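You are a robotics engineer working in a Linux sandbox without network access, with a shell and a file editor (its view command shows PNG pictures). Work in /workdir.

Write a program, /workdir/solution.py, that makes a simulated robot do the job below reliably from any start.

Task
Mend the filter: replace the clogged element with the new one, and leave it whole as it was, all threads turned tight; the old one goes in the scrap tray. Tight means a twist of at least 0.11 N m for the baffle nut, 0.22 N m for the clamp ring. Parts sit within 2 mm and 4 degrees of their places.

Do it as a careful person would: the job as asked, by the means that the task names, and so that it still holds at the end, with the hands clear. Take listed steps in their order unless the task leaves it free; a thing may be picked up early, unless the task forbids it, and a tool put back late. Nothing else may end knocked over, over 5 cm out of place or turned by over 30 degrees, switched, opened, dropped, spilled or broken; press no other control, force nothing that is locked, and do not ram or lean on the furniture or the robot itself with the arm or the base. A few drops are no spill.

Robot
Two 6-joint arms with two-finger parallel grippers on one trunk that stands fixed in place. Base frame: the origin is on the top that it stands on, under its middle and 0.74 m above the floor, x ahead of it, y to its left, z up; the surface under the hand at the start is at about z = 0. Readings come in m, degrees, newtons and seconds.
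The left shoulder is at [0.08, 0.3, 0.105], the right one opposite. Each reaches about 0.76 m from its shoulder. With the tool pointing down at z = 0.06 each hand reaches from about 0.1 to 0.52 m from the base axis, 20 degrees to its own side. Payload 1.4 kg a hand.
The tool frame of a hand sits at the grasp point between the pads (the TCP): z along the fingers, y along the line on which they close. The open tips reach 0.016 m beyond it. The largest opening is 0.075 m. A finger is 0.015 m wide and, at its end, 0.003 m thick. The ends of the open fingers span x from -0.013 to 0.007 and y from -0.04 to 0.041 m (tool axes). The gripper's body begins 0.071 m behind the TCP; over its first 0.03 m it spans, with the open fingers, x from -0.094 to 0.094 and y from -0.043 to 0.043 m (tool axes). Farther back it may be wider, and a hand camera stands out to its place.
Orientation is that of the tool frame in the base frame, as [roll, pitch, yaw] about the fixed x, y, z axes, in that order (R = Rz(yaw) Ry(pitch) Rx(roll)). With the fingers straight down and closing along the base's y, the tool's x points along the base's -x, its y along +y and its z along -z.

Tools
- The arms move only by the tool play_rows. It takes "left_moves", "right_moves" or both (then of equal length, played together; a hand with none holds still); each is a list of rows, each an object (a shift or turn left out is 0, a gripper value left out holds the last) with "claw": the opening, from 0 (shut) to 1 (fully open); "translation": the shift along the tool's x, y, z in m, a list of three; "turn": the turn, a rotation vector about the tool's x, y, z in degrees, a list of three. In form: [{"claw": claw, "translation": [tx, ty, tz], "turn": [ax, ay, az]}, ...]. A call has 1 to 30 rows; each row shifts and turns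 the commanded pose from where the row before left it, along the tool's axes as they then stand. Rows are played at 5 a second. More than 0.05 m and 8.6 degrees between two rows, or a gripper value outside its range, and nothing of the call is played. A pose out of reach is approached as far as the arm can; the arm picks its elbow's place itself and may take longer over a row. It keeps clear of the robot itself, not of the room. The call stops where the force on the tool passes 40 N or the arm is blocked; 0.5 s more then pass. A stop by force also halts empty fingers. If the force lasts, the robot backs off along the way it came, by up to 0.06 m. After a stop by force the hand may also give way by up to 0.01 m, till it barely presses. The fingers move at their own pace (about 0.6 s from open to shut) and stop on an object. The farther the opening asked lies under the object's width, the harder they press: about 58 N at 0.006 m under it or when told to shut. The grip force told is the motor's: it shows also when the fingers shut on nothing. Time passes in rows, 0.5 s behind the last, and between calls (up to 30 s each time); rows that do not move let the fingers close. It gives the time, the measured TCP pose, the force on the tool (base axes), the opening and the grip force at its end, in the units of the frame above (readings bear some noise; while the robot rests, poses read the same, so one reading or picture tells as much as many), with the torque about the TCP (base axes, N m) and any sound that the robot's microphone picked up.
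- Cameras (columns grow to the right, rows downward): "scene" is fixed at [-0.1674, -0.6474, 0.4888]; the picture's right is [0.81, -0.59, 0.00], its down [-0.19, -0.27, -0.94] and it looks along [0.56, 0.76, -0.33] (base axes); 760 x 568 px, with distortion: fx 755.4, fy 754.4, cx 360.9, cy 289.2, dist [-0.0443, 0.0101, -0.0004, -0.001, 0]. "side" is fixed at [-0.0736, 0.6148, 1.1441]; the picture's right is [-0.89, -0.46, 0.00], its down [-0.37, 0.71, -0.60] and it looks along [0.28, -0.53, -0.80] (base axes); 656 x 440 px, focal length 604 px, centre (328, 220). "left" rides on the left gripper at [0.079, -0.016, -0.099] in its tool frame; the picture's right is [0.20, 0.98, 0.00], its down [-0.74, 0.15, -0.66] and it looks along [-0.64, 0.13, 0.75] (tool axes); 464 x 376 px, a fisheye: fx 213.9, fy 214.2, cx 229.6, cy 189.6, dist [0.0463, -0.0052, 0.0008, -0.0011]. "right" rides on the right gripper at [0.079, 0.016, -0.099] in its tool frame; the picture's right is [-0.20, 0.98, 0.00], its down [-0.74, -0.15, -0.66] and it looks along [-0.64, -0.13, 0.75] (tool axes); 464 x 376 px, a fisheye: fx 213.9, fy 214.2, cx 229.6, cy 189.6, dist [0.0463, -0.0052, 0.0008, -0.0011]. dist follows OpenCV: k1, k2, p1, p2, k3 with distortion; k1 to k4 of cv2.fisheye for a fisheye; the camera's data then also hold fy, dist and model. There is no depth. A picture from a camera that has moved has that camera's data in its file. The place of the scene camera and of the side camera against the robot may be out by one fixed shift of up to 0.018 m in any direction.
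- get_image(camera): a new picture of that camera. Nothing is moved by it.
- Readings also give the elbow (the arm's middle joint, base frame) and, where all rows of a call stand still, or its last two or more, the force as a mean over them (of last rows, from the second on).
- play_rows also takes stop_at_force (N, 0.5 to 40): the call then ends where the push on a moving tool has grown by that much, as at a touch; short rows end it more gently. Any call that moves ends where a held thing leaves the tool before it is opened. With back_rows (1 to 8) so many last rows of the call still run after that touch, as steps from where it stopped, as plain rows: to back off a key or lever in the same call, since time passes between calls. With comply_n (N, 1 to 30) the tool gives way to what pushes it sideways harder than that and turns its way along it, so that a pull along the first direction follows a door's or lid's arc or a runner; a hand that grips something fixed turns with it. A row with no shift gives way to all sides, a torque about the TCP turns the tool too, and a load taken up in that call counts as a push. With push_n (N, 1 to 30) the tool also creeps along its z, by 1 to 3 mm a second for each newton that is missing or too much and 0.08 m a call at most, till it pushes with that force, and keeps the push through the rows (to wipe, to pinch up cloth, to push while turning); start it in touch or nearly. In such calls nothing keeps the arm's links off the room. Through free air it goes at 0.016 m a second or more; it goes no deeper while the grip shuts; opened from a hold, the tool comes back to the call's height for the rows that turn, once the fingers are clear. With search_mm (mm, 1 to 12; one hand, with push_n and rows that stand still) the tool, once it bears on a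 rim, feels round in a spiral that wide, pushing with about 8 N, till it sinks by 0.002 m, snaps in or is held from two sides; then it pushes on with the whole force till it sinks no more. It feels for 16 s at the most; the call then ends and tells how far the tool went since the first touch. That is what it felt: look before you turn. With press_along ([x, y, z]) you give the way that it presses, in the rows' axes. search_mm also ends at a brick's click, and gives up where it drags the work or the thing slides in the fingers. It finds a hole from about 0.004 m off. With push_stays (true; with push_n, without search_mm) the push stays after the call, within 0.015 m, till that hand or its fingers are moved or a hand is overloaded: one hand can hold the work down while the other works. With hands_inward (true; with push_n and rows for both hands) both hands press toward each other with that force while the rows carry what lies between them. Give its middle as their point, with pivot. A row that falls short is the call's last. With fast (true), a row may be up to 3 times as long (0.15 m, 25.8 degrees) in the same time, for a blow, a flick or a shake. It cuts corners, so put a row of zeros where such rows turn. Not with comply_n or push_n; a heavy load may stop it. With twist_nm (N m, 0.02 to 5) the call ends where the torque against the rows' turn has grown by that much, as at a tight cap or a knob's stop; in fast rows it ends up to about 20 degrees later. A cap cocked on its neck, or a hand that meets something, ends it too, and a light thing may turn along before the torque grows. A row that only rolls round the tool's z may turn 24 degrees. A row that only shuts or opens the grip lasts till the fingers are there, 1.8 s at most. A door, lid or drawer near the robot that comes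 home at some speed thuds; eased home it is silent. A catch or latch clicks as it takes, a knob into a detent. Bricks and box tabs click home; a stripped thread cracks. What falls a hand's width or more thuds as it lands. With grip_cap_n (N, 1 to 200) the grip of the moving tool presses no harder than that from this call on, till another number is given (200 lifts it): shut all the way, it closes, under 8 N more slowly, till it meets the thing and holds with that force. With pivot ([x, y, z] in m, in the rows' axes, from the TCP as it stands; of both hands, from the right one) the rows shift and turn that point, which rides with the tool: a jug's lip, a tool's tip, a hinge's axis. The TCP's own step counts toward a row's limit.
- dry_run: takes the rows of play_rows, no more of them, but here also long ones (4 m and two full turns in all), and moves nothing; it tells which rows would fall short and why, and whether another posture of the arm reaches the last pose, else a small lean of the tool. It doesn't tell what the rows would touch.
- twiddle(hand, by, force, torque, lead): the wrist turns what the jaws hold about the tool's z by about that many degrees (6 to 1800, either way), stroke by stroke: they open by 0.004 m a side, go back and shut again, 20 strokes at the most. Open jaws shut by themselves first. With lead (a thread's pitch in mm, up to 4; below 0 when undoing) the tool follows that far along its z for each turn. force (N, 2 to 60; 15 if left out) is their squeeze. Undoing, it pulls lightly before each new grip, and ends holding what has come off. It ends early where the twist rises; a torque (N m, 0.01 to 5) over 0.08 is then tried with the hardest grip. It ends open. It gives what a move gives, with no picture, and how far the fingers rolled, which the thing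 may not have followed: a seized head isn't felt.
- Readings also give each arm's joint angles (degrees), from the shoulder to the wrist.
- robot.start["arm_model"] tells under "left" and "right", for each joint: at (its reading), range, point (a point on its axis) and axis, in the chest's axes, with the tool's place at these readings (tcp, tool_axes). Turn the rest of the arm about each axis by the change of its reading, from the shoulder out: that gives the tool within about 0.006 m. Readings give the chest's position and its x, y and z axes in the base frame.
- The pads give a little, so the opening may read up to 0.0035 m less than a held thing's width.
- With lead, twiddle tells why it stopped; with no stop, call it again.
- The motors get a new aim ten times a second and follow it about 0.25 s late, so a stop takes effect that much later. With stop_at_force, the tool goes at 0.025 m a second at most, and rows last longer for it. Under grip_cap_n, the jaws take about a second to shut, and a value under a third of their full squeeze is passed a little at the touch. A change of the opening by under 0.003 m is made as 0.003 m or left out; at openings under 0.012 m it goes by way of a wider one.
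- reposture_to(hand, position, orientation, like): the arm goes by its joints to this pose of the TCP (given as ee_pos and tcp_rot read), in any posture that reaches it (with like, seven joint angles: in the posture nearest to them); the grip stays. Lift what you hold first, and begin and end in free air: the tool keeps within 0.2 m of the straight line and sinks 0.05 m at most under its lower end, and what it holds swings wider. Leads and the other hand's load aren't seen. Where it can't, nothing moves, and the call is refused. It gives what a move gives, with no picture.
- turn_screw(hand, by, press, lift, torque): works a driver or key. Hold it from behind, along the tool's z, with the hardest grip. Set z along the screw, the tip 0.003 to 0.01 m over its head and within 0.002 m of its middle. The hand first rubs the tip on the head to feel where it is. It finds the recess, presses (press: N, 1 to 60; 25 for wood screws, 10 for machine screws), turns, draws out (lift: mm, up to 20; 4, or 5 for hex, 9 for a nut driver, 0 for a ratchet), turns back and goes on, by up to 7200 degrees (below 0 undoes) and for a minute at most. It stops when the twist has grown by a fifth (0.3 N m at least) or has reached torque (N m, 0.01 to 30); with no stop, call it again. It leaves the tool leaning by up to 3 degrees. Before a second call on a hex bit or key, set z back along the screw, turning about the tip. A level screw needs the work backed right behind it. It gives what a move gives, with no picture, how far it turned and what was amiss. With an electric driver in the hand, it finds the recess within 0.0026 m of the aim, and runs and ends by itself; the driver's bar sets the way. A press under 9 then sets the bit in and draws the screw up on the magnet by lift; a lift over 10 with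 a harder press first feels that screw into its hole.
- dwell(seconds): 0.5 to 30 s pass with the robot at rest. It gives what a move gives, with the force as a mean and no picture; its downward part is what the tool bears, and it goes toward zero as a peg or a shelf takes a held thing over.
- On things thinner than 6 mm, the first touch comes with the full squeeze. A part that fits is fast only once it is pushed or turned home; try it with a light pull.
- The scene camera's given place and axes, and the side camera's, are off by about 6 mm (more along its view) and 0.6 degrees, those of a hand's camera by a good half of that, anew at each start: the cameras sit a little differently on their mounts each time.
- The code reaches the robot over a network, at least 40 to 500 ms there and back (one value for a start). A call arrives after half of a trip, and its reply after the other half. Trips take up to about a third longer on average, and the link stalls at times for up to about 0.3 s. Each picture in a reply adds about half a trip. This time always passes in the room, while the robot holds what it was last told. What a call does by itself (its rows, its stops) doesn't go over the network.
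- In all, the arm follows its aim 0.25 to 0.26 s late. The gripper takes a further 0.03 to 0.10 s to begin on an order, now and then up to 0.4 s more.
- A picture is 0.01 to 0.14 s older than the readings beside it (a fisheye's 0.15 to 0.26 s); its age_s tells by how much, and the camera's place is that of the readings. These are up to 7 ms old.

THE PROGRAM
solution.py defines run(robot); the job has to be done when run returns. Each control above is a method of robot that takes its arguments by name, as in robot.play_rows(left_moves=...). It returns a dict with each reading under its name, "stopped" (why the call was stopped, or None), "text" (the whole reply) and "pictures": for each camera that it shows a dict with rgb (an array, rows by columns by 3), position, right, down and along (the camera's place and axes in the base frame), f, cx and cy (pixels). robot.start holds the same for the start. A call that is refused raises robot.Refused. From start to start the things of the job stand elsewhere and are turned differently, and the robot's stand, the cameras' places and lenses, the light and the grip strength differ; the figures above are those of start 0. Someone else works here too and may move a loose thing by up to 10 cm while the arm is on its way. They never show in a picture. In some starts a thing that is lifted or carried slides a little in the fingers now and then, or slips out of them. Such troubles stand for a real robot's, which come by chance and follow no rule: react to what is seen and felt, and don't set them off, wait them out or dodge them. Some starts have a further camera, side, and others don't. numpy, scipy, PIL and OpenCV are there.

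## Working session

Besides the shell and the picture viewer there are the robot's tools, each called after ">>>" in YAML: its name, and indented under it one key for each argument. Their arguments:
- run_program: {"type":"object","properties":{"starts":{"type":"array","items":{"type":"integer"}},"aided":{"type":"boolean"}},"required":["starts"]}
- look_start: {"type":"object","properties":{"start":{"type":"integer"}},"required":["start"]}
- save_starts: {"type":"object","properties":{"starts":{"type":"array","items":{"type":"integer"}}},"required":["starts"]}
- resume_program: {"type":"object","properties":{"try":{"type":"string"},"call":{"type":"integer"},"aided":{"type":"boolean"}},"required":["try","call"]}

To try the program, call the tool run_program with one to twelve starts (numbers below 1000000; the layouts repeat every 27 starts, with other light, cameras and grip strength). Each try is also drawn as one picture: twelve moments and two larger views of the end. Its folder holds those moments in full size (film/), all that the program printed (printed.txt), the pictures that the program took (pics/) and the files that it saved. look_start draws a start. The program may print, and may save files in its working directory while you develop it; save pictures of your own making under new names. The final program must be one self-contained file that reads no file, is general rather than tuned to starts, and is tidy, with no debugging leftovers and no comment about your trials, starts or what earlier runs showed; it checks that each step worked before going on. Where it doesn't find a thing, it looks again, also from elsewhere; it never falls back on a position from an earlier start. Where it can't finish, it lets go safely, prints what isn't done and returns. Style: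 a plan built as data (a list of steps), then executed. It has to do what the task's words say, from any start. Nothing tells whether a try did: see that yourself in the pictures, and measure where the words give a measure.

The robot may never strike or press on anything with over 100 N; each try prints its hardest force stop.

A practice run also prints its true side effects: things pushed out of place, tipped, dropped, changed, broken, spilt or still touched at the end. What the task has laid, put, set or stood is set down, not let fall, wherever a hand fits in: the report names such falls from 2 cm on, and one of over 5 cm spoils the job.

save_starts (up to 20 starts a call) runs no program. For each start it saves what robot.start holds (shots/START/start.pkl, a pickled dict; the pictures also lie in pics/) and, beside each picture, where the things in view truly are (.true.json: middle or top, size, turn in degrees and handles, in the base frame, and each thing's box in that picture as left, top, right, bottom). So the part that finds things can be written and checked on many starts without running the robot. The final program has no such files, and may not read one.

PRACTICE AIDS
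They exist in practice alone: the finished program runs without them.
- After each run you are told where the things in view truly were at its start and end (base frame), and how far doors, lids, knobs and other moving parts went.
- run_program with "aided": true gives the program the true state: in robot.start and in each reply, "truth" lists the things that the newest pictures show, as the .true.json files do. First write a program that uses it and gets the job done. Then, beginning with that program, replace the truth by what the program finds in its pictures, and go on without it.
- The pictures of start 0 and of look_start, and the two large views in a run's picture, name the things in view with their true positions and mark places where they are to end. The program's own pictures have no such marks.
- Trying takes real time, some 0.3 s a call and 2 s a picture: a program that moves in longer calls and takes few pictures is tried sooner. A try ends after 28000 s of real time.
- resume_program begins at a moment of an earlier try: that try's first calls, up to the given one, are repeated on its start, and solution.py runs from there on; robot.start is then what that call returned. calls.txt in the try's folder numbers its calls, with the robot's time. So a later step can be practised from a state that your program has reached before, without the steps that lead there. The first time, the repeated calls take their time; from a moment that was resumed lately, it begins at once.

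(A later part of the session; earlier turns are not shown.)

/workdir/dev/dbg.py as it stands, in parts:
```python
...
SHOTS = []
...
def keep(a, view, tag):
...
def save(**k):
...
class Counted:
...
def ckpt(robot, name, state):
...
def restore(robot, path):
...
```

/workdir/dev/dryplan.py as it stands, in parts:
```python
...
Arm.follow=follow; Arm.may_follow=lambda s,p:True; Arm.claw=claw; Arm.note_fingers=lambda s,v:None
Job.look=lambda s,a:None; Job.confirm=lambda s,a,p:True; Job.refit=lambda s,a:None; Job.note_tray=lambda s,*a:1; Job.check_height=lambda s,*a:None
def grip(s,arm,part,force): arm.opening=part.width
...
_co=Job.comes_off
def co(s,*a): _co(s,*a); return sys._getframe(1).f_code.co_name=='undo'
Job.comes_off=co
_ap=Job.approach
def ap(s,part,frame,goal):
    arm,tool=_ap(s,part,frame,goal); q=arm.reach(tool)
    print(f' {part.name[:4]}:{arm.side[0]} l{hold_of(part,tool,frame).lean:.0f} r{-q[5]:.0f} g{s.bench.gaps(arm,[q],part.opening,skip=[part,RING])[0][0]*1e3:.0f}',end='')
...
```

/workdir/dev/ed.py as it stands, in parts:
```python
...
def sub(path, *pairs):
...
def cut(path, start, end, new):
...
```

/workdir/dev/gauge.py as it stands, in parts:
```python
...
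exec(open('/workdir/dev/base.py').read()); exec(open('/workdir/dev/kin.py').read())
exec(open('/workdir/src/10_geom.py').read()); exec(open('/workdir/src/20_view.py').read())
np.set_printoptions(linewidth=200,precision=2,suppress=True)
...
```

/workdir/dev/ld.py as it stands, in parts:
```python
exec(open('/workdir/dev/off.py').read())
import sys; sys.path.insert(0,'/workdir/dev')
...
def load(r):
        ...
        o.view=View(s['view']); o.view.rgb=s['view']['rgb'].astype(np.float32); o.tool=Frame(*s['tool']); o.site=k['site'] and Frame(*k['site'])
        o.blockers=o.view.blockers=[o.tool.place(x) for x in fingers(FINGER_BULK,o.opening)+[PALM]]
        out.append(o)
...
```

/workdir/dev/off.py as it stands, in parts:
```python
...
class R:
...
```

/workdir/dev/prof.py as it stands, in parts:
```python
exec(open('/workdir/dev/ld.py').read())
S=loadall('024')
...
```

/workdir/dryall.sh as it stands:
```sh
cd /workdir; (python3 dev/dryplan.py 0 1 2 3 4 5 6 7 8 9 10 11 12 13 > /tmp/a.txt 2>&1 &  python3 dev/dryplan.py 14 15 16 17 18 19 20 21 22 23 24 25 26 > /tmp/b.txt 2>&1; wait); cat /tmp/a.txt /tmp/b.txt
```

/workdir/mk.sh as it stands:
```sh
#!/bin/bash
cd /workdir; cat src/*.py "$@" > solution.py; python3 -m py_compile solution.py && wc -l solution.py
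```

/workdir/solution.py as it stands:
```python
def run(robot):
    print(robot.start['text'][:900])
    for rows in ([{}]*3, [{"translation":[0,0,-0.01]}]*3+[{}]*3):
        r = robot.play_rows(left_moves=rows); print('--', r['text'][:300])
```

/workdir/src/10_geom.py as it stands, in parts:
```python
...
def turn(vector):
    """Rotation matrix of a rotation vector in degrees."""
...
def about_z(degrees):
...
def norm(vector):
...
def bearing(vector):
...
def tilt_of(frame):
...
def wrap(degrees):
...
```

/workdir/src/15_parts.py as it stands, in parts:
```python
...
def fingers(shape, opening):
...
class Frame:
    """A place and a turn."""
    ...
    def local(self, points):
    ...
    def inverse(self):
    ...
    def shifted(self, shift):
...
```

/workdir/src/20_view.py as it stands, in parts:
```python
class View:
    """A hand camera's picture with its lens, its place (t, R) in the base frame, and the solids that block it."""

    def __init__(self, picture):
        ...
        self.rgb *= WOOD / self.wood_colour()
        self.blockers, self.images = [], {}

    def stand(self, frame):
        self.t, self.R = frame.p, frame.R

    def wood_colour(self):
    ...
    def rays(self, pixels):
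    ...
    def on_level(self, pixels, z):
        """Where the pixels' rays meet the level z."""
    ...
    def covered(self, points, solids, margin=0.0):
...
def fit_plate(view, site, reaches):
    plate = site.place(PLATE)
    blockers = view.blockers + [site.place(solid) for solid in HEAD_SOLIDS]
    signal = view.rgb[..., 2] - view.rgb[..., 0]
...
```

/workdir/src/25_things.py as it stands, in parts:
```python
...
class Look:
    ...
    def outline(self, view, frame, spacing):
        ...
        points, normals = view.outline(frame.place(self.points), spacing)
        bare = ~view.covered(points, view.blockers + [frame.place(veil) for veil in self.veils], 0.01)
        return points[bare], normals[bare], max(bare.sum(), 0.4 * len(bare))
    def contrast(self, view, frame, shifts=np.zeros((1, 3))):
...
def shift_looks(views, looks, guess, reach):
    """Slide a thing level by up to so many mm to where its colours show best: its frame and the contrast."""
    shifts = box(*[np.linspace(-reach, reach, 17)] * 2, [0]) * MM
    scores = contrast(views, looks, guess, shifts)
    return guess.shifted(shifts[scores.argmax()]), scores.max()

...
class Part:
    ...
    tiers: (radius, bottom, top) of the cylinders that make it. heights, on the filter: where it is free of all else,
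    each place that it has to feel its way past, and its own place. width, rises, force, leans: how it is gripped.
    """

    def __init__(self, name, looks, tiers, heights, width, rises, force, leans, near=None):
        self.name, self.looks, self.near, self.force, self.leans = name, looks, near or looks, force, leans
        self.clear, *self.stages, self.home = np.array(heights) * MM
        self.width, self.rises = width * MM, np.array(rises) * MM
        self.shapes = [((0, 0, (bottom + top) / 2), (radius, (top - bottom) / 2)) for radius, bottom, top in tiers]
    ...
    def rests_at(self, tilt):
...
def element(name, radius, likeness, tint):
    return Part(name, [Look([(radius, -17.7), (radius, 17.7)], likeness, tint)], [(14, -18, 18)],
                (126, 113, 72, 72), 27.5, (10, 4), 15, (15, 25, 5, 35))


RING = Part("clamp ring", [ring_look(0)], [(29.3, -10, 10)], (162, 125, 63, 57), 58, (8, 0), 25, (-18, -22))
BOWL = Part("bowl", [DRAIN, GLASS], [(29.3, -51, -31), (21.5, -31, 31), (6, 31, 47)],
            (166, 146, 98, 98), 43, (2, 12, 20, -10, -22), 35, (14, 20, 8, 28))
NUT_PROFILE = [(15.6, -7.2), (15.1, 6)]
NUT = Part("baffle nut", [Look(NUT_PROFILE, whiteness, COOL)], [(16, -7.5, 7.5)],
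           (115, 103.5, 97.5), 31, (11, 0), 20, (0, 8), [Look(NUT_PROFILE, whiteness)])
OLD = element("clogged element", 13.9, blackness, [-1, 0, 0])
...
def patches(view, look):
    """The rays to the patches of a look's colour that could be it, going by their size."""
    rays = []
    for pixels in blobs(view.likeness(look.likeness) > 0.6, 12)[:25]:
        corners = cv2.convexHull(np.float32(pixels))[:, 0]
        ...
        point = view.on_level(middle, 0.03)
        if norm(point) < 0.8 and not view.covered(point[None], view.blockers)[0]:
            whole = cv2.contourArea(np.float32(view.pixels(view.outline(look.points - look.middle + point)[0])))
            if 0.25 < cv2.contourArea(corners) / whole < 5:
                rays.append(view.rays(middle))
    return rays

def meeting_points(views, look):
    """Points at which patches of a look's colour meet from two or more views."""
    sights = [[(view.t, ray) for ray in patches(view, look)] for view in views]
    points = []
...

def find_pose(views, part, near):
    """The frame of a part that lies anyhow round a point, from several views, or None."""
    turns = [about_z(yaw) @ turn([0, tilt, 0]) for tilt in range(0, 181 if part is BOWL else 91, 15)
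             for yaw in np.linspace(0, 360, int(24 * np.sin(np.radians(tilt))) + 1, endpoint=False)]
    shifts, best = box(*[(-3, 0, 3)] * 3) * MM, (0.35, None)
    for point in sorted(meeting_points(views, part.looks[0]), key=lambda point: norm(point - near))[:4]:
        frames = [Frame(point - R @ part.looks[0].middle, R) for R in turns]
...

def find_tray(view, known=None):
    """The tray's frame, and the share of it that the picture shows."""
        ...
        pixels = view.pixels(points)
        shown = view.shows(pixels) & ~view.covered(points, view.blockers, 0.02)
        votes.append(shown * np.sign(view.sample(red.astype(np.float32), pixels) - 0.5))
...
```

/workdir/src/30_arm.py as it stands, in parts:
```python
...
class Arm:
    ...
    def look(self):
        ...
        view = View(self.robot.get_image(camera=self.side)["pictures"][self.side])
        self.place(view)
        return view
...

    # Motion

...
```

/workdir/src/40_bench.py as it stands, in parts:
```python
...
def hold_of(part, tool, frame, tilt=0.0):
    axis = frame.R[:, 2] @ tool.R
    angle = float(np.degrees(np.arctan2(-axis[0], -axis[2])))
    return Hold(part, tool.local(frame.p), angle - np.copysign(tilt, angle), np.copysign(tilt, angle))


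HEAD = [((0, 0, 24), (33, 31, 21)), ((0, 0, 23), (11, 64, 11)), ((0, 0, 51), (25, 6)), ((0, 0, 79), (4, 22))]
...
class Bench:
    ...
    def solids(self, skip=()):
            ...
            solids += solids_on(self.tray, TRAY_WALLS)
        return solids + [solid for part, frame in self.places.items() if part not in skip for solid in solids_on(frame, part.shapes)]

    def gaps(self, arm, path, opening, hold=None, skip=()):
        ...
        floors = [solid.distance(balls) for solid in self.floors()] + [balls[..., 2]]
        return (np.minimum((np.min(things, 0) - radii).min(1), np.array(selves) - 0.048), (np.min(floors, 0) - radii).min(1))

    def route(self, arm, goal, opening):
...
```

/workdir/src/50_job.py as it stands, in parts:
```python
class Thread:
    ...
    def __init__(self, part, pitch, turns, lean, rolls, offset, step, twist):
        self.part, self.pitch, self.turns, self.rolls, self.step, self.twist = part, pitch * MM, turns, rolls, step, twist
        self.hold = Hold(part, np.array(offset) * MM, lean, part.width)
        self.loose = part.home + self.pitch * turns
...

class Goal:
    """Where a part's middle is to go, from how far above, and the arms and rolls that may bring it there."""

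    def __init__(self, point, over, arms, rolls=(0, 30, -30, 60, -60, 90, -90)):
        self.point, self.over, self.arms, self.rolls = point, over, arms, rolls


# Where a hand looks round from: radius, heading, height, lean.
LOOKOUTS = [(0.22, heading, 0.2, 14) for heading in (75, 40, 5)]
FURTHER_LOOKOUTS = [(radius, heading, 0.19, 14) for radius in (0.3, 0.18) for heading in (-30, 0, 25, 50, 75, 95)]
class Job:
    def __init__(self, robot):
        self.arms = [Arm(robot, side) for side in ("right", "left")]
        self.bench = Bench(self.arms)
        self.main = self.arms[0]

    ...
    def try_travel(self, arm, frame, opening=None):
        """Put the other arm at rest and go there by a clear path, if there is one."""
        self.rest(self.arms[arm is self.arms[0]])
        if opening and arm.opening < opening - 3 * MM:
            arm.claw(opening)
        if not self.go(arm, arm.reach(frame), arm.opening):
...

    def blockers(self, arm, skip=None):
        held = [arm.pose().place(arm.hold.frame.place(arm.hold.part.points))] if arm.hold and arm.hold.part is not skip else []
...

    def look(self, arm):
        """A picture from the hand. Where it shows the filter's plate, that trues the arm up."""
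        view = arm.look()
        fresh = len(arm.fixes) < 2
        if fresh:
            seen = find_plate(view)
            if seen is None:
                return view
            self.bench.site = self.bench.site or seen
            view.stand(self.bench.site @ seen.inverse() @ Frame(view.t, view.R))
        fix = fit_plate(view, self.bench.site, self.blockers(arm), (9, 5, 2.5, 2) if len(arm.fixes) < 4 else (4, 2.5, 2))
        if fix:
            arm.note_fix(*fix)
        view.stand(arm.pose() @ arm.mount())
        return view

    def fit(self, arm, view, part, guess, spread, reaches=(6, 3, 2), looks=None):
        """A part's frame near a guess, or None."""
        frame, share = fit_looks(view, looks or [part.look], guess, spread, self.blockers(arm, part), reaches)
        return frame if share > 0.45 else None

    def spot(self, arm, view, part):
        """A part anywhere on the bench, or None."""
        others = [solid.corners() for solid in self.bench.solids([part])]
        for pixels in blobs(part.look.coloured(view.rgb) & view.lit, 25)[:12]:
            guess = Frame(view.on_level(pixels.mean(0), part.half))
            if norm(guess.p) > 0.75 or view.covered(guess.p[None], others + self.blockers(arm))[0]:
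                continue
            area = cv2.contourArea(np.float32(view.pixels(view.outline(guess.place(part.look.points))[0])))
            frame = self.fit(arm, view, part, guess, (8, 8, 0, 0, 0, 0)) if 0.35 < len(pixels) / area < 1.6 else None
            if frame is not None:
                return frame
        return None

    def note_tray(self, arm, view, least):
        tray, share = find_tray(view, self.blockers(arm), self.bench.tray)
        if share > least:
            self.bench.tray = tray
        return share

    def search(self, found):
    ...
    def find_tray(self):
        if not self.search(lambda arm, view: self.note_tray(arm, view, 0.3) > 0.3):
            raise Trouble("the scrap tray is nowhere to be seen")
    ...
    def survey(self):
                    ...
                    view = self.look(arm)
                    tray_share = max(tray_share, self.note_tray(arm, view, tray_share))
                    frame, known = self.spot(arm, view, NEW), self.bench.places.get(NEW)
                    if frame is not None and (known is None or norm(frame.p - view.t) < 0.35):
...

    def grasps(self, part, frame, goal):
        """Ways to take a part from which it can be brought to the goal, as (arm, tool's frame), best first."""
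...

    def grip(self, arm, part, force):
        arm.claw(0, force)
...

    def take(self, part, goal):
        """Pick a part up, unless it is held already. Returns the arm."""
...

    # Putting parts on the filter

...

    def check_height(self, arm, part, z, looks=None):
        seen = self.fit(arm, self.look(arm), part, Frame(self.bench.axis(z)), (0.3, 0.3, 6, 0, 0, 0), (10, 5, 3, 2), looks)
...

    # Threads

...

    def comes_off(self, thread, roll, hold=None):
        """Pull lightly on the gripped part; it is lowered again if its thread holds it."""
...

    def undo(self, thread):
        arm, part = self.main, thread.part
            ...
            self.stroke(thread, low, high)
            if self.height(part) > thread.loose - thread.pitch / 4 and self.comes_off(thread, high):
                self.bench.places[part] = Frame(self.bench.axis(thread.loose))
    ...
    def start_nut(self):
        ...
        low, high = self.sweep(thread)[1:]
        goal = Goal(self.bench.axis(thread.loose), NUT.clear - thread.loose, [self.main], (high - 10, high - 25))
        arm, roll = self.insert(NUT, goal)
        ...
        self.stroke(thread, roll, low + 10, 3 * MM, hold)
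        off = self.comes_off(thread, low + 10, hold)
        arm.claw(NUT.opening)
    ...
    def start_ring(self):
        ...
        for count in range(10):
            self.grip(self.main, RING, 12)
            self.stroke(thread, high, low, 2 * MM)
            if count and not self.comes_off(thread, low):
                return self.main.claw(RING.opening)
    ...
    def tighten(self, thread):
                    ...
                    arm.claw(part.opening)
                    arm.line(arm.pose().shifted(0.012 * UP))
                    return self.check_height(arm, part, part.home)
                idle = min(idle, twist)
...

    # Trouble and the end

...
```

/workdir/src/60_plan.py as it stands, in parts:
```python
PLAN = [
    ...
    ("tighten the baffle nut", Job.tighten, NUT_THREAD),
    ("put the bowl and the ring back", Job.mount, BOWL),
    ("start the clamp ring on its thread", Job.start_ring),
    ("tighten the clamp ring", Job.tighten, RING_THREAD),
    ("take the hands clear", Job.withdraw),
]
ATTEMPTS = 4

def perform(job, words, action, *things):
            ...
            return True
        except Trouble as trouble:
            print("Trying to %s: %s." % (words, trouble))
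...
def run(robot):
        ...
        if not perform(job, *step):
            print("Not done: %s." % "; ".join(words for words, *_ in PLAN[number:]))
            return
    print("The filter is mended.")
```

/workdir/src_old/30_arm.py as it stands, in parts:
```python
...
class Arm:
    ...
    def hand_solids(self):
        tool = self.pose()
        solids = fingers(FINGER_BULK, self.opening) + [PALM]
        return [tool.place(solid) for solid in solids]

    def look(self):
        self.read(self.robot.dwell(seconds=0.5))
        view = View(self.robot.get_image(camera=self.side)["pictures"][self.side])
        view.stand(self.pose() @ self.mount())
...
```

```bash
cd /workdir && cp src/50_job.py src_old/50_job_v1.py && cat > /tmp/e.py <<'E'
import sys; sys.path.insert(0,'/workdir/dev')
from ed import *
sub('src/20_view.py','self.blockers, self.images = [], {}','self.hand, self.load, self.images = [], [], {}',
'''        self.t, self.R = frame.p, frame.R
''','''        move = frame @ Frame(self.t, self.R).inverse()
        self.hand, self.load = ([move.place(solid) for solid in solids] for solids in (self.hand, self.load))
        self.t, self.R = frame.p, frame.R
''','blockers = view.blockers + [site','blockers = view.hand + view.load + [site',
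'''"""A hand camera's picture with its lens, its place (t, R) in the base frame, and the solids that block it."""''',
'''"""A hand camera's picture with its lens, its place (t, R), and the solids of the hand and its load that block it."""''')
sub('src/25_things.py','view.covered(points, view.blockers + [','view.covered(points, view.hand + [','view.covered(point[None], view.blockers)','view.covered(point[None], view.hand)',
 'view.covered(points, view.blockers, 0.02)','view.covered(points, view.hand + view.load, 0.02)',
 '''def find_pose(views, part, near):
    """The frame of a part that lies anyhow round a point, from several views, or None."""''','''def find_pose(views, part, points):
    """The frame of a part that lies anyhow with its first look at one of these points, or None."""''',
 'for point in sorted(meeting_points(views, part.looks[0]), key=lambda point: norm(point - near))[:4]:','for point in points:','(0.35, None)','(0.5, None)',
 '''each place that it has to feel its way past, and its own place. width, rises, force, leans: how it is gripped.
''','''each place that it has to feel its way past, and its own place. width, rise, force, leans: how it is gripped when
    it stands; spots: where along it, when it lies.
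''','width, rises, force, leans, near=None)','width, rise, force, leans, spots=(0,), near=None)',
 'self.width, self.rises = width * MM, np.array(rises) * MM','self.width, self.rise, self.spots = width * MM, rise * MM, np.array(spots) * MM',
 '27.5, (10, 4), 15, (15, 25, 5, 35))','27.5, 10, 15, (15, 25, 5, 35), (0, 6, -6))','58, (8, 0), 25','58, 8, 25',
 '43, (2, 12, 20, -10, -22), 35, (14, 20, 8, 28))','43, 2, 35, (14, 20, 8, 28), (12, 20, 2, -10, -22))','31, (11, 0), 20, (0, 8), [Look','31, 11, 20, (0, 8), near=[Look')
cut('src/30_arm.py','        self.place(view)','    # Motion','''        tool = self.pose()
        view.stand(tool @ self.mount())
        view.hand = [tool.place(solid) for solid in fingers(FINGER_BULK, self.opening) + [PALM]]
        view.load = [(tool @ self.hold.frame).place(self.hold.part.points)] if self.hold else []
        return view

''')
sub('src/40_bench.py','''    angle = float(np.degrees(np.arctan2(-axis[0], -axis[2])))
''','''    angle = float(np.degrees(np.arctan2(-axis[0], -axis[2])))
    if part in (OLD, NEW):
        angle = wrap(2 * angle) / 2
''','''        return (np.minimum((np.min(things, 0) - radii).min(1), np.array(selves) - 0.048), (np.min(floors, 0) - radii).min(1))''',
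'''        return (np.minimum((np.min(things, 0) - radii).min(1), np.array(selves) - 0.048),
                (np.min(floors, 0) - radii - 7 * MM * (radii > 6 * MM)).min(1))''')
sub('dev/ld.py','o.view.blockers=','o.view.hand=')

J='src/50_job.py'
sub(J,'''Hold(part, np.array(offset) * MM, lean, part.width)''','Hold(part, np.array(offset) * MM, lean)')
cut(J,'class Goal:','# Where a hand looks','''class Goal:
    """Where a part's middle is to go, at what tilt, from how far above, and the arms and rolls that may bring it there."""

    def __init__(self, point, over, arms, tilt=0, rolls=(0, 30, -30, 60, -60, 90, -90, 120, -120, 150, -150, 180)):
        self.point, self.over, self.arms, self.tilt, self.rolls = point, over, arms, tilt, rolls


UPRIGHT = 12
''')
sub(J,'self.main = self.arms[0]','self.main = self.active = self.arms[0]','''        self.rest(self.arms[arm is self.arms[0]])
        if opening and''','''        self.rest(self.arms[arm is self.arms[0]])
        self.active = arm
        if opening and''')
cut(J,'    def blockers(','    def find_tray(','''    def look(self, arm):
        """A picture from the hand. Where it shows the filter's plate, that trues the arm up."""
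        view = arm.look()
        if len(arm.fixes) < 2:
            seen = find_plate(view)
            if seen is None:
                return view
            self.bench.site = self.bench.site or seen
            view.stand(self.bench.site @ seen.inverse() @ Frame(view.t, view.R))
        fix = fit_plate(view, self.bench.site, (9, 5, 2.5, 2) if len(arm.fixes) < 4 else (4, 2.5, 2))
        if fix:
            arm.note_fix(*fix)
        view.stand(arm.pose() @ arm.mount())
        return view

    def rides(self, part, frame):
        """Whether this is the upright bowl with the ring round its foot."""
        return part is BOWL and RING not in self.bench.places and tilt_of(frame) < UPRIGHT

    def trace(self, view, part, guess, least=0.2):
        """A part that rests on the bench near a guess, or None."""
        looks = [DRAIN, RING_STANDING] if self.rides(part, guess) else part.looks
        frame, share = fit_looks([view], looks, shift_looks([view], looks, guess, 14), (4, 4, 1.5, 0, 0, 4), (4, 2.5, 2))
        return frame if share > 0.5 and contrast([view], looks, frame)[0] > least else None

    def hints(self, view, part, z):
        """Points at this height where a view shows the part's colour and nothing else is known to be."""
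        others = [solid.corners() for solid in self.bench.solids([part])]
        points = [view.on_level(pixel, z) for pixel in patches(view, part.looks[0])]
        return [point for point in points if not view.covered(point[None], others)[0]]

    def spot(self, view, part):
        """A part that stands upright anywhere on the bench, or None."""
        middle = part.looks[0].middle
        seen = (self.trace(view, part, Frame(point - middle), 0.4) for point in self.hints(view, part, part.half + middle[2]))
        return next(filter(None, seen), None)

    def examine(self, parts, near):
        """Look at the bench round a point from several sides, and note those of the parts that lie there anyhow."""
        views = []
        for arm in sorted(self.arms, key=lambda arm: norm(near - arm.shoulder)):
            away = (near - arm.shoulder)[:2]
            place = np.clip(norm(away), 0.2, 0.33), bearing(away) * arm.inward
            for roll in (0, 70, -70) if len(views) < 2 else ():
                if any(self.try_travel(arm, self.lookout(arm, *place, z, 12, roll), OPEN) for z in (0.13, 0.16, 0.19)):
                    views.append(self.look(arm))
        for part in parts:
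            if part not in self.bench.places:
                solids = solids_on(self.bench.site, HEAD[:2] + LEAFLET_STAND) + self.bench.loose([BOWL, RING])
                points = [point for point in meeting_points(views, part.looks[0])
                          if min(solid.distance(point) for solid in solids) > 2 * MM]
                frame = find_pose(views, part, sorted(points, key=lambda point: norm(point - near))[:4])
                if frame is not None:
                    self.bench.places[part] = frame
        return all(part in self.bench.places for part in parts)

    def note_tray(self, view, least):
        tray, share = find_tray(view, self.bench.tray)
        if share > least:
            self.bench.tray = tray
        return share

    def search(self, found):
        """Look round with either hand till found(view) is true."""
        for lookouts in (LOOKOUTS, FURTHER_LOOKOUTS):
            for arm in sorted(self.arms, key=lambda arm: arm is not self.main):
                for lookout in lookouts:
                    if self.try_travel(arm, self.lookout(arm, *lookout)) and found(self.look(arm)):
                        return True
        return False

    def locate(self, part):
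        """A part's frame. One that is lost is sought under the hand first, and then all over the bench."""
        parts, tried = [BOWL, RING] if part is BOWL else [part], [self.active.pose().p * [1, 1, 0]]

        def found(view):
            for point in [point for one in parts if one not in self.bench.places for point in self.hints(view, one, 0.02)]:
                if min(norm(point - before) for before in tried) > 0.05:
                    tried.append(point)
                    if self.examine(parts, point):
                        return True
            return False

        if part not in self.bench.places and not self.examine(parts, tried[0]) and not self.search(found):
            raise Trouble("the %s is nowhere to be seen" % " and the ".join(one.name for one in parts if one not in self.bench.places))
        return self.bench.places[part]

''')
sub(J,'lambda arm, view: self.note_tray(arm, view, 0.3)','lambda view: self.note_tray(view, 0.3)','self.note_tray(arm, view, tray_share)','self.note_tray(view, tray_share)',
 'self.spot(arm, view, NEW)','self.spot(view, NEW)')
cut(J,'    def grasps(','    def grip(','''    def closings(self, arm, part, frame):
        """The tool's frames at which the fingers close on a part, in groups that hold it alike, each with a cost."""
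        if tilt_of(frame) < UPRIGHT:
            return [[(2 * rank + 0.03 * abs(roll), arm.stance(frame.p + part.rise * UP, lean, roll)) for roll in range(-100, 101, 10)]
                    for rank, lean in enumerate(part.leans)]
        axis, groups = frame.R[:, 2], []
        headings = [range(0, 360, 20)] if tilt_of(frame) > 180 - UPRIGHT else [[bearing(axis)], [bearing(axis) + 180]]
        for alike, lean, (rank, spot), back in product(headings, range(-50, 56, 5), enumerate(part.spots), (0, 5, 10)):
            turns = [about_z(heading) @ turn([0, -lean, 0]) @ TOOL_DOWN for heading in alike]
            groups.append([(2 * rank + 0.3 * back + 0.003 * lean ** 2, Frame(frame.p + spot * axis - back * MM * R[:, 2], R)) for R in turns])
        return groups

    def grasps(self, part, frame, goal):
        """Ways to take a part from which it can be brought to the goal, as (arm, tool's frame), best first."""
        ways, skip = [], [part, RING] if part is BOWL and tilt_of(frame) < UPRIGHT else [part]
        for arm in goal.arms:
            stretch = max(0.3, *(norm((point - arm.shoulder)[:2]) for point in (frame.p, goal.point)))
            for group in self.closings(arm, part, frame):
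                hold, fit = hold_of(part, group[0][1], frame, goal.tilt), []
                for cost, tool in group if abs(hold.lean) < 66 else ():
                    path = [arm.reach(tool), arm.reach(self.hover(part, frame, tool))]
                    if all(q is not None for q in path):
                        things, floors = self.bench.gaps(arm, path, part.opening, skip=skip)
                        if things.min() > 2 * MM and floors.min() > 0:
                            fit.append((min(things.min() / MM, 25) - cost - 0.003 * hold.lean ** 2 - 60 * stretch, arm, tool))
                if fit and self.landing(arm, hold, goal) is not None:
                    ways += fit
        return [way[1:] for way in sorted(ways, key=lambda way: -way[0])]

    def hover(self, part, frame, tool):
        return tool.shifted((frame.place(part.points)[:, 2].max() + 0.03 - tool.p[2]) * UP)

    def approach(self, part, frame, ways):
        for arm, tool in ways[:30]:
            if self.try_travel(arm, self.hover(part, frame, tool), part.opening):
                return arm, tool
        raise Trouble("no hand can get at the %s" % part.name)

    def confirm(self, arm, part):
        """Look for a part where it is thought to be, and note where it is. False if it isn't about there."""
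        view, known = self.look(arm), self.bench.places[part]
        if self.on_filter(known):
            return True
        del self.bench.places[part]
        seen = self.trace(view, part, known) or tilt_of(known) < UPRIGHT and self.spot(view, part)
        if seen:
            self.bench.places[part] = seen
        elif part is BOWL:
            self.bench.places.pop(RING, None)
        return bool(seen) and norm(seen.p - known.p) < 0.01

''')
cut(J,'    def take(','    # Putting parts on','''    def holder(self, part):
        return next((arm for arm in self.arms if arm.hold and arm.hold.part is part), None)

    def pick(self, part, ways, tilt):
        """Pick a part up in one of these ways, unless it turns out to be elsewhere."""
        frame = self.bench.places[part]
        arm, tool = self.approach(part, frame, ways)

        def aim():
            return self.bench.places[part] @ frame.inverse() @ tool if tilt_of(frame) > UPRIGHT else tool.shifted(self.bench.places[part].p - frame.p)

        if self.confirm(arm, part):
            arm.line(aim())
            if self.confirm(arm, part):
                arm.settle(aim(), 1.2 * MM)
                self.grip(arm, part, part.force)
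                return self.lift(arm, part, tilt)
            arm.line(self.hover(part, frame, tool))

    def lift(self, arm, part, tilt=0):
        """Take the gripped part over and draw it straight up."""
        frame, tool, ring = self.bench.places.pop(part), arm.pose(), self.bench.places.get(RING)
        arm.hold = hold_of(part, tool, frame, tilt)
        arm.hold.middle[1] = 0
        if part is BOWL and ring and from_line(ring.p, *frame.place([-0.05 * UP, 0.05 * UP])) < 0.015:
            del self.bench.places[RING]
        rise = max(part.clear - frame.p[2], 0.005) if self.on_filter(frame) else 0.015
        arm.line(tool.shifted(rise * UP))

    def take(self, part, goal):
        """Get a part into a hand that can bring it to the goal, by way of the bench where need be. Returns the arm."""
        for _ in range(8):
            if self.holder(part):
                return self.holder(part)
            frame = self.locate(part)
            ways = self.grasps(part, frame, goal) if tilt_of(frame) < UPRIGHT else []
            if ways:
                self.pick(part, ways, 0)
            else:
                self.set_aside(part)
        raise Trouble("the %s can't be taken up" % part.name)

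    def refit(self, arm):
        """See how the part now sits in the fingers."""
        view, hold, tool = self.look(arm), arm.hold, arm.pose()
        looks = [DRAIN, RING_HANGING] if self.rides(hold.part, tool @ hold.frame) else hold.part.near
        seen, share = fit_looks([view], looks, tool @ hold.frame, (2, 0.5, 2, 0, 3, 0), (8, 4, 2.5, 2), tool.R)
        if share > 0.55:
            arm.hold = hold_of(hold.part, tool, seen, abs(hold.tilt))
        return view

    def carry(self, arm, goal):
        """Bring the held part over its goal. Returns the roll."""
        roll = self.landing(arm, arm.hold, goal)
        if roll is None:
            raise Trouble("the %s can't be brought to its place" % arm.hold.part.name)
        self.travel(arm, arm.hold.stance(arm, goal.point + goal.over * UP, roll))
        return roll

    def release(self, arm, point):
        part, frame, arm.hold = arm.hold.part, arm.pose() @ arm.hold.frame, None
        self.bench.places[part] = Frame(point, frame.R) if tilt_of(frame) > 45 else Frame(point)
        arm.claw(part.opening)

    def set_down(self, arm, goal, roll):
        part, turned = arm.hold.part, arm.hold.tilt or abs(arm.hold.lean) > 38
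        arm.line(arm.hold.stance(arm, goal.point + 0.008 * UP, roll))
        arm.line(arm.hold.stance(arm, goal.point - 0.002 * UP, roll), 0.003, free=False)
        self.release(arm, goal.point)
        arm.line(self.hover(part, self.bench.places[part], arm.pose()))
        if turned:
            del self.bench.places[part]
        else:
            self.confirm(arm, part)
        self.locate(part)

    def parkings(self, part, tilt):
        """Free places on the bench that are handy for the main arm, those near the filter first."""
        bench, goals = self.bench, []
        points = np.array([self.main.around(radius, heading, part.rests_at(tilt)) for radius in np.arange(0.25, 0.34, 0.02)
                           for heading in range(-60, 100, 4)])
        points = points[solids_on(Frame(bench.between_shoulders()), TRUNK_FOOT)[0].distance(points * [1, 1, 0]) > 0.085]
        room = np.min([solid.distance(points) for solid in bench.solids([part]) + bench.floors()], 0)
        for loose in [frame for frame in (bench.tray, bench.places.get(NEW)) if frame and not self.on_filter(frame) and part is not NEW]:
            room = np.minimum(room, 0.55 * np.linalg.norm(points - loose.p, axis=1))
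        merit = 6 * np.minimum(room, 0.1) - np.linalg.norm(points - bench.site.p, axis=1)
        for k in np.argsort(-merit):
            if room[k] > 0.04 and all(norm(points[k] - goal.point) > 0.05 for goal in goals):
                goals.append(Goal(points[k], 0.045, self.arms, tilt))
        return goals[:8]

    def set_aside(self, part):
        """Put a part on a free place of the bench, as near to upright as a hand can turn it."""
        for _ in range(4):
            if not self.holder(part):
                frame = self.locate(part)
                tilts = [tilt for tilt in (0, 10, 90, 102) if not tilt or tilt < tilt_of(frame) - 20]
                options = ((self.grasps(part, frame, goal), tilt) for tilt in tilts for goal in self.parkings(part, tilt))
                self.pick(part, *next((option for option in options if option[0]), ([], 0)))
        arm = self.holder(part)
        goals = self.parkings(part, abs(arm.hold.tilt)) if arm else []
        goal = next((goal for goal in goals if self.landing(arm, arm.hold, goal) is not None), None)
        if goal is None:
            raise Trouble("the %s can't be set aside" % part.name)
        roll = self.carry(arm, goal)
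        self.refit(arm)
        self.set_down(arm, goal, roll)

    def scrap(self, part):
        def goal():
            return Goal(self.bench.tray.p + (0.004 + part.half) * UP, 0.045, self.arms)

        arm = self.take(part, goal())
        for _ in range(4):
            aim = goal()
            roll = self.carry(arm, aim)
            if self.note_tray(self.refit(arm), 0.25) <= 0.25:
                self.find_tray()
            elif norm(goal().point - aim.point) < 0.012:
                self.set_down(arm, aim, roll)
                break
        if self.holder(part) or np.any(np.abs(self.bench.tray.local(self.bench.places[part].p)) > [0.055, 0.04, 0.03]):
            raise Trouble("the %s isn't in the scrap tray" % part.name)

''')
cut(J,'    def check_height(','    # Threads','''    def measure(self, arm, part, z):
        """The height of a part on the filter's axis near this one, or None if it isn't seen there."""
        for _ in range(3):
            seen, share = fit_looks([self.look(arm)], part.near, Frame(self.bench.axis(z)), (0.3, 0.3, 6, 0, 0, 0), (10, 5, 3, 2))
            if share > 0.55:
                self.bench.places[part] = Frame(self.bench.axis(seen.p[2]))
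                return seen.p[2]
            arm.follow(ladder(arm, arm.q)[:3])
        return None

    def mount(self, part):
        seat = part.stages[-1]
        arm, _ = self.insert(part, Goal(self.bench.axis(seat), part.clear - seat, self.arms))
        self.release(arm, self.bench.axis(seat))
        arm.line(arm.pose().shifted(0.02 * UP))
        z = self.measure(arm, part, seat)
        if z is None:
            del self.bench.places[part]
        if z is None or z > seat + 2.5 * MM:
            raise Trouble("the %s doesn't sit in its place" % part.name)

    def mount_ring(self):
        """The ring has come along with the bowl, unless the two have fallen apart."""
        if RING in self.bench.places or self.measure(self.active, RING, RING_THREAD.loose) is None:
            self.mount(RING)
        self.bench.places[RING] = Frame(self.bench.axis(RING_THREAD.loose))

''')
cut(J,'    def comes_off(','    def undo(','''    def comes_off(self):
        """Pull lightly on the gripped part, and lower it again. True if it came along."""
        arm = self.main
        before = arm.pose()
        arm.line(before.shifted(0.014 * UP), free=False)
        off = arm.pose().p[2] - before.p[2] > 7 * MM and arm.reply[arm.side + "_contact_force"][2] > -8
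        arm.line(before, free=False)
        return off

''')
sub(J,'self.comes_off(thread, high)','self.comes_off()','self.comes_off(thread, low + 10, hold)','self.comes_off()','self.comes_off(thread, low)','self.comes_off()',
 '[self.main], (high - 10, high - 25))','[self.main], rolls=(high - 10, high - 25))','self.grip(self.main, RING, 12)','self.grip(self.main, RING, 20)',
 '''                    arm.line(arm.pose().shifted(0.012 * UP))
                    return self.check_height(arm, part, part.home)''','''                    return arm.line(arm.pose().shifted(0.012 * UP))''')
cut(J,'    # Trouble and the end',None,'''    def check_seat(self, thread):
        part = thread.part
        z = self.measure(self.main, part, part.home)
        if z is None:
            raise Trouble("the %s isn't seen in its place" % part.name)
        if z > part.home + 2.5 * MM:
            self.tighten(thread)
            raise Trouble("the %s stood %.0f mm high" % (part.name, (z - part.home) / MM))

    # Trouble and the end

    def recover(self):
        """Get the hands free and up, setting down what they hold."""
        for arm in self.arms:
            if arm.hold:
                self.set_aside(arm.hold.part)
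            if arm.reply[arm.side + "_finger_force"] > 2:
                arm.claw(arm.opening + 0.02)
            arm.follow(ladder(arm, arm.q, 0.14))

    def withdraw(self):
        for arm in self.arms:
            self.rest(arm)


''')
sub('src/25_things.py','''its colours show best: its frame and the contrast."""''','''its colours show best."""''','''    scores = contrast(views, looks, guess, shifts)
    return guess.shifted(shifts[scores.argmax()]), scores.max()''','''    return guess.shifted(shifts[contrast(views, looks, guess, shifts).argmax()])''',
 '"""The rays to the patches of','"""The middles of the patches of','    rays = []\n    for pixels','    middles = []\n    for pixels','rays.append(view.rays(middle))\n    return rays','middles.append(middle)\n    return middles',
 '[(view.t, ray) for ray in patches(view, look)]','[(view.t, view.rays(pixel)) for pixel in patches(view, look)]')
sub('src/40_bench.py','''        return solids + [solid for part, frame in self.places.items() if part not in skip for solid in solids_on(frame, part.shapes)]
''','''        return solids + self.loose(skip)

    def loose(self, skip):
        return [solid for part, frame in self.places.items() if part not in skip for solid in solids_on(frame, part.shapes)]
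''')
sub('src/60_plan.py','''    ("put the bowl and the ring back", Job.mount, BOWL),
''','''    ("see that the baffle nut is down", Job.check_seat, NUT_THREAD),
    ("put the bowl back", Job.mount, BOWL),
    ("have the clamp ring round the bowl", Job.mount_ring),
''','''    ("take the hands clear"''','''    ("see that the clamp ring is down", Job.check_seat, RING_THREAD),
    ("take the hands clear"''','ATTEMPTS = 4','ATTEMPTS = 6',
'''        except Trouble as trouble:''','''        except (Trouble, job.robot.Refused) as trouble:''',
'''            print("Not done: %s." % "; ".join(words for words, *_ in PLAN[number:]))
''','''            perform(job, "let go", Job.recover)
            perform(job, *PLAN[-1])
            print("Not done: %s." % "; ".join(words for words, *_ in PLAN[number:-1] or PLAN[-1:]))
''')
sub(J,'        self.arms = [Arm(robot, side) for side in ("right", "left")]','        self.robot, self.arms = robot, [Arm(robot, side) for side in ("right", "left")]')
sub('dev/dryplan.py','Job.check_height=lambda s,*a:None','Job.measure=lambda s,a,p,z:(s.bench.places.__setitem__(p,Frame(s.bench.axis(z))),z)[1]',
 '_co(s,*a); return','return','def ap(s,part,frame,goal):\n    arm,tool=_ap(s,part,frame,goal)','def ap(s,part,frame,ways):\n    arm,tool=_ap(s,part,frame,ways)')
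E
python3 /tmp/e.py; time bash dryall.sh 2>&1 | cut -c1-220
```

```text
0 bowl:r l14 r0 g16 @ [121 -57] @ [ 305 -352] clog:l l15 r-0 g8 new :r l25 r0 g27 baff:r l0 r0 g71 bowl:r l14 r0 g56 rows 2476 cpu 11
1 bowl:l l14 r0 g16 @ [120  58] @ [361 434] clog:l l15 r0 g8 new :l l15 r0 g28 baff:l l0 r0 g74 bowl:l l14 r-0 g56 rows 2475 cpu 11
2 bowl:r l14 r0 g16 @ [ 272 -168] @ [ 367 -257] clog:l l15 r-0 g8 new :l l15 r-0 g48 baff:r l0 r-44 g25 bowl:r l14 r0 g58 rows 2467 cpu 11
3 bowl:r l14 r0 g16 @ [ 316 -164] @ [ 310 -300] clog:l l15 r-0 g8 new :r l15 r0 g35 baff:r l0 r0 g51 bowl:r l14 r0 g74 rows 2495 cpu 11
4 bowl:l l14 r-0 g16 @ [120  57] @ [281 183] clog:l l15 r-0 g8 new :l l15 r-29 g30 baff:l l0 r-0 g31 bowl:l l14 r-0 g56 rows 2445 cpu 11
5 bowl:r l14 r0 g16 @ [120 -57] @ [ 324 -356] clog:l l15 r0 g8 new :r l15 r0 g37 baff:r l0 r0 g58 bowl:r l14 r0 g56 rows 2466 cpu 11
6 bowl:r l14 r0 g16 @ [ 308 -265] @ [ 288 -402] clog:l l15 r0 g8 new :r l15 r49 g30 baff:r l0 r0 g54 bowl:r l14 r0 g52 rows 2510 cpu 11
7 bowl:l l14 r-0 g16 @ [120  57] @ [377 209] clog:l l15 r-0 g8 new :l l25 r-40 g31 baff:l l0 r63 g26 bowl:l l14 r-0 g56 rows 2468 cpu 11
8 bowl:r l14 r-0 g16 @ [ 300 -231] @ [ 300 -369] clog:l l15 r-0 g8 new :r l15 r-29 g17 baff:r l0 r-0 g53 bowl:r l14 r0 g50 rows 2498 cpu 11
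9 bowl:l l14 r0 g16 @ [288 198] @ [117 -25] clog:l l15 r0 g8 new :l l15 r19 g25 baff:l l0 r-0 g42 bowl:l l14 r-19 g25 rows 2417 cpu 12
10 bowl:r l14 r-0 g16 @ [ 295 -215] @ [ 369 -322] clog:l l15 r0 g8 new :r l15 r-0 g27 baff:r l0 r-0 g28 bowl:r l14 r-0 g54 rows 2476 cpu 11
11 bowl:r l14 r-0 g16 @ [126 -38] @ [ 369 -278] clog:l l15 r-0 g8 new :r l15 r29 g29 baff:r l0 r-63 g29 bowl:r l14 r-0 g56 rows 2469 cpu 11
12 bowl:r l14 r0 g16 @ [120 -57] @ [ 367 -343] clog:l l15 r-0 g8 new :r l15 r-29 g28 baff:r l0 r-44 g32 bowl:r l14 r0 g55 rows 2473 cpu 10
13 bowl:r l14 r-0 g16 @ [ 262 -153] @ [281 -55] clog:l l15 r-0 g8 new :r l35 r46 g29 baff:r l8 r76 g22 bowl:r l14 r-0 g35 rows 2485 cpu 10
14 bowl:r l14 r-0 g16 @ [263 -40] @ [ 310 -317] clog:l l15 r-0 g8 new :r l15 r-10 g28 baff:r l0 r-9 g33 bowl:r l14 r-0 g28 rows 2501 cpu 11
15 bowl:r l14 r0 g16 @ [ 361 -166] @ [117  25] clog:l l15 r0 g8 new :r l15 r-19 g36 baff:r l0 r0 g42 bowl:r l14 r0 g38 rows 2502 cpu 11
16 bowl:l l14 r-0 g16 @ [370 187] @ [117 -25] clog:l l15 r-0 g8 new :l l15 r-19 g33 baff:l l0 r-0 g42 bowl:l l14 r-0 g33 rows 2460 cpu 11
17 bowl:r l14 r-0 g16 @ [ 272 -168] @ [117  25] clog:l l15 r0 g8 new :r l15 r-29 g36 baff:r l0 r-0 g42 bowl:r l14 r-0 g55 rows 2499 cpu 11
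18 bowl:r l14 r-0 g16 @ [121 -58] @ [ 377 -209] clog:l l15 r-0 g8 new :r l15 r-19 g26 baff:r l0 r63 g26 bowl:r l14 r-0 g55 rows 2441 cpu 11
19 bowl:r l14 r-0 g16 @ [ 343 -174] @ [ 310 -300] clog:l l15 r-0 g8 new :r l15 r-0 g28 baff:r l0 r-0 g40 bowl:r l14 r-0 g53 rows 2487 cpu 11
20 bowl:r l14 r0 g16 @ [103 -54] @ [ 320 -374] clog:l l15 r0 g8 new :r l15 r0 g37 baff:r l0 r0 g52 bowl:r l14 r0 g30 rows 2478 cpu 11
21 bowl:r l14 r0 g16 @ [117  25] @ [ 377 -209] clog:l l15 r-0 g8 new :r l15 r-19 g26 baff:r l0 r63 g26 bowl:r l14 r0 g44 rows 2466 cpu 11
22 bowl:l l14 r0 g16 @ [120  57] @ [370 187] clog:l l15 r0 g8 new :r l15 r-0 g53 baff:l l0 r54 g25 bowl:l l14 r0 g55 rows 2507 cpu 11
23 bowl:r l14 r0 g16 @ [103 -54] @ [ 329 -281] clog:l l15 r-0 g8 new :r l15 r0 g33 baff:r l0 r-35 g30 bowl:r l14 r0 g32 rows 2455 cpu 11
24 bowl:r l14 r-0 g16 @ [120 -58] @ [ 387 -346] clog:l l15 r0 g8 new :r l15 r-0 g31 baff:r l0 r-0 g59 bowl:r l14 r-0 g55 rows 2486 cpu 11
25 bowl:r l14 r-0 g16 @ [ 272 -168] @ [120 -57] clog:l l15 r-0 g8 new :r l15 r10 g24 baff:r l0 r-0 g42 bowl:r l14 r-0 g55 rows 2506 cpu 10
26 bowl:l l14 r0 g16 @ [121  58] @ [383 231] clog:l l15 r0 g8 new :r l15 r-29 g26 baff:l l0 r-92 g24 bowl:l l14 r0 g55 rows 2487 cpu 11
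real	2m35.321s
user	4m54.865s
sys	0m0.290s
```

```bash
cd /workdir && cat > dev/main.py <<'E'
import time, traceback
TRUTH = {}
NAMES = {RING: 'clamp ring', BOWL: 'filter bowl', NUT: 'baffle nut', OLD: 'clogged element', NEW: 'new element'}
def _image(self, **kw):
    self.n += 1
    r = self._r.get_image(**kw); TRUTH.clear(); TRUTH.update({t['name']: t for t in r.get('truth', [])}); return r
Counted.get_image = _image
def true_of(job, part):
    t = TRUTH.get(NAMES[part])
    if t is None or getattr(job, 'F', None) is None: return None
    return job.bench.site.place(np.array(t['centre']) - job.F), t['tilt'], t['yaw']
def brief(x):
    if isinstance(x, (Part,)): return x.name
    if isinstance(x, Thread): return x.part.name
    if isinstance(x, Arm): return x.side
    if isinstance(x, Frame): return str((x.p * 1e3).round(1)) + (' tilt %.0f@%.0f' % (tilt_of(x), bearing(x.R[:, 2])) if tilt_of(x) > 3 else '')
    if isinstance(x, Goal): return 'goal' + str((x.point * 1e3).round(0)) + (' tilt %d' % x.tilt if x.tilt else '')
    if isinstance(x, (float, np.floating)): return '%.4g' % x
    if isinstance(x, tuple): return '(' + ' '.join(brief(y) for y in x) + ')'
    if isinstance(x, (View, Hold, list)): return '.'
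    return str(x)
def traced(name, after=None, args=True):
    f = getattr(Job, name)
    def g(job, *a, **k):
        r = f(job, *a, **k)
        extra = after(job, r, *a) if after else ''
        if extra is not None: print(f'  [{job.robot.n}]', name, *map(brief, a if args else ()), '->', brief(r), extra)
        return r
    setattr(Job, name, g)
_look = Job.look
def _keeping(job, arm):
    n = len(arm.fixes); v = _look(job, arm)
    keep(arm, v, f'{arm.robot.n}:' + sys._getframe(1).f_code.co_name + '<' + sys._getframe(2).f_code.co_name)
    SHOTS[-1].update(truth={NAMES[p]: true_of(job, p) for p in NAMES} if job.bench.site else {}, fixed=len(arm.fixes) > n,
                     hold=arm.hold and (arm.hold.part.name, arm.hold.middle.copy(), arm.hold.lean + arm.hold.tilt))
    return v
Job.look = _keeping
SHARE = [0]
_fl = fit_looks
def fit_looks(*a):
    r = _fl(*a); SHARE[0] = r[1]; return r
def _err(job, frame, part):
    t = true_of(job, part)
    return ('' if t is None else f'err {(frame.p - t[0]) * 1e3}' if frame else f'true {t[0] * 1e3}') + (f' true tilt {t[1]}' if t and t[1] > 2 else '') + f' share {SHARE[0]:.2f}' + ('' if SHOTS[-1]['fixed'] else ' nofix')
def _held(job, r, arm, *a):
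    h = arm.hold; t = true_of(job, h.part)
    return f'hold {(h.middle * 1e3).round(1)} lean {h.lean:.1f} share {SHARE[0]:.2f}' + ('' if t is None else f' true {(arm.pose().local(t[0]) * 1e3).round(1)} tilt {t[1]}')
traced('trace', lambda job, r, view, part, *a: part.name + ' ' + _err(job, r, part), False)
traced('measure', lambda job, r, arm, part, z: _err(job, job.bench.places.get(part), part))
traced('examine', lambda job, r, parts, near: f'{near[:2] * 1e3} ' + ' | '.join(f'{p.name} {brief(job.bench.places.get(p))} {_err(job, job.bench.places.get(p), p)}' for p in parts), False)
traced('refit', _held)
traced('approach', lambda job, r, *a: f'lean {hold_of(a[0], r[1], a[1]).lean:.0f} q {r[0].q.round(0)}')
traced('carry'); traced('note_tray', lambda job, r, *a: brief(job.bench.tray) if r > .2 and job.active.hold else None)
_off = Job.comes_off
def _pull(job):
    n = len(open('log.txt').readlines()); r = _off(job); L = open('log.txt').readlines()
    z = [float(l.split('p=[')[1].split(']')[0].split(',')[2]) for l in L[n - 1:n + 1]]
    print(f'  [{job.robot.n}] pull {r} rise {(z[1] - z[0]) * 1e3:.1f} f', L[n].split('f=')[1].split(']')[0]); return r
Job.comes_off = _pull
traced('feel', lambda job, r, arm, z, roll: f'at {(job.bench.site.local(arm.pose().place(arm.hold.middle)) * 1e3).round(1)}')
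TQ = []
traced('stroke', lambda job, r, th, a, b, *k: TQ.append(job.main.reply[job.main.side + '_torque'][2]) if abs(a - b) < 9 else None)
traced('tighten', lambda job, r, *a: (str(TQ), TQ.clear())[0])
NUMBER = [0]
_go = Job.go
def _dropping_go(job, arm, goal, opening):
    # development only: let the held part fall part of the way along a carry
    key = arm.hold and (NUMBER[0], arm.hold.part.name)
    if key and key[0] in DROPS and goal is not None:
        share = DROPS.pop(key[0]); path = job.bench.route(arm, goal, opening)
        arm.follow(path[:max(1, int(share * len(path)))])
        print('  TEST DROP at', (arm.pose().place(arm.hold.middle) - job.bench.site.p) * 1e3)
        hold, arm.hold = arm.hold, None
        if SPIN: arm.line(arm.pose().turned(arm.pose().R[:, 1] * SPIN))
        arm.claw(OPEN); arm.read(job.robot.dwell(seconds=1.0))
        raise Dropped('test drop of the ' + hold.part.name)
    return _go(job, arm, goal, opening)
Job.go = _dropping_go
_recover = Job.recover
def _noting_recover(job):
    ckpt(job.robot, 'trouble%d' % job.robot.n, (job, NUMBER[0])); return _recover(job)
Job.recover = _noting_recover
def run(robot):
    first, said = 0, []
    if RESUME:
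        robot, (job, first) = restore(robot, '/workdir/runs/' + RESUME)
        if 'trouble' in RESUME: _recover(job)
    else:
        robot = Counted(robot); job = Job(robot)
        T = {t['name']: t for t in robot.start.get('truth', [])}
        job.F = np.array(T['clamp ring']['centre']) * [1, 1, 0] if 'clamp ring' in T else None
    global print
    def print(*a, **k):
        if str(a[0]).startswith(('Trying', 'DONE', 'NOT')): said.append(' '.join(map(str, a))[:110])
        sys.stdout.write(' '.join(map(str, a)) + '\n')
    try:
        for number in range(first, min(LAST, len(PLAN))):
            step = PLAN[number]; NUMBER[0] = number
            ckpt(robot, str(number), (job, number))
            print(f'STEP {number} [{robot.n}] t={max(a.reply["time_s"] for a in job.arms)} cpu={time.process_time():.0f}', step[0])
            if not perform(job, *step):
                print('NOT DONE', step[0]); break
        else: print('DONE', robot.n)
    except Exception: traceback.print_exc(file=sys.stdout); said.append('EXCEPTION')
    sys.stdout.write(' ' * 1100 + '>> ' + ' / '.join(said[:3] + said[3:][-1:]) + '\n')
    save(site=job.bench.site and (job.bench.site.p, job.bench.site.R))
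RESUME, LAST, DROPS, SPIN = None, 99, {}, 0
E
./mk.sh dev/dbg.py dev/main.py
```

```text
1844 solution.py
```

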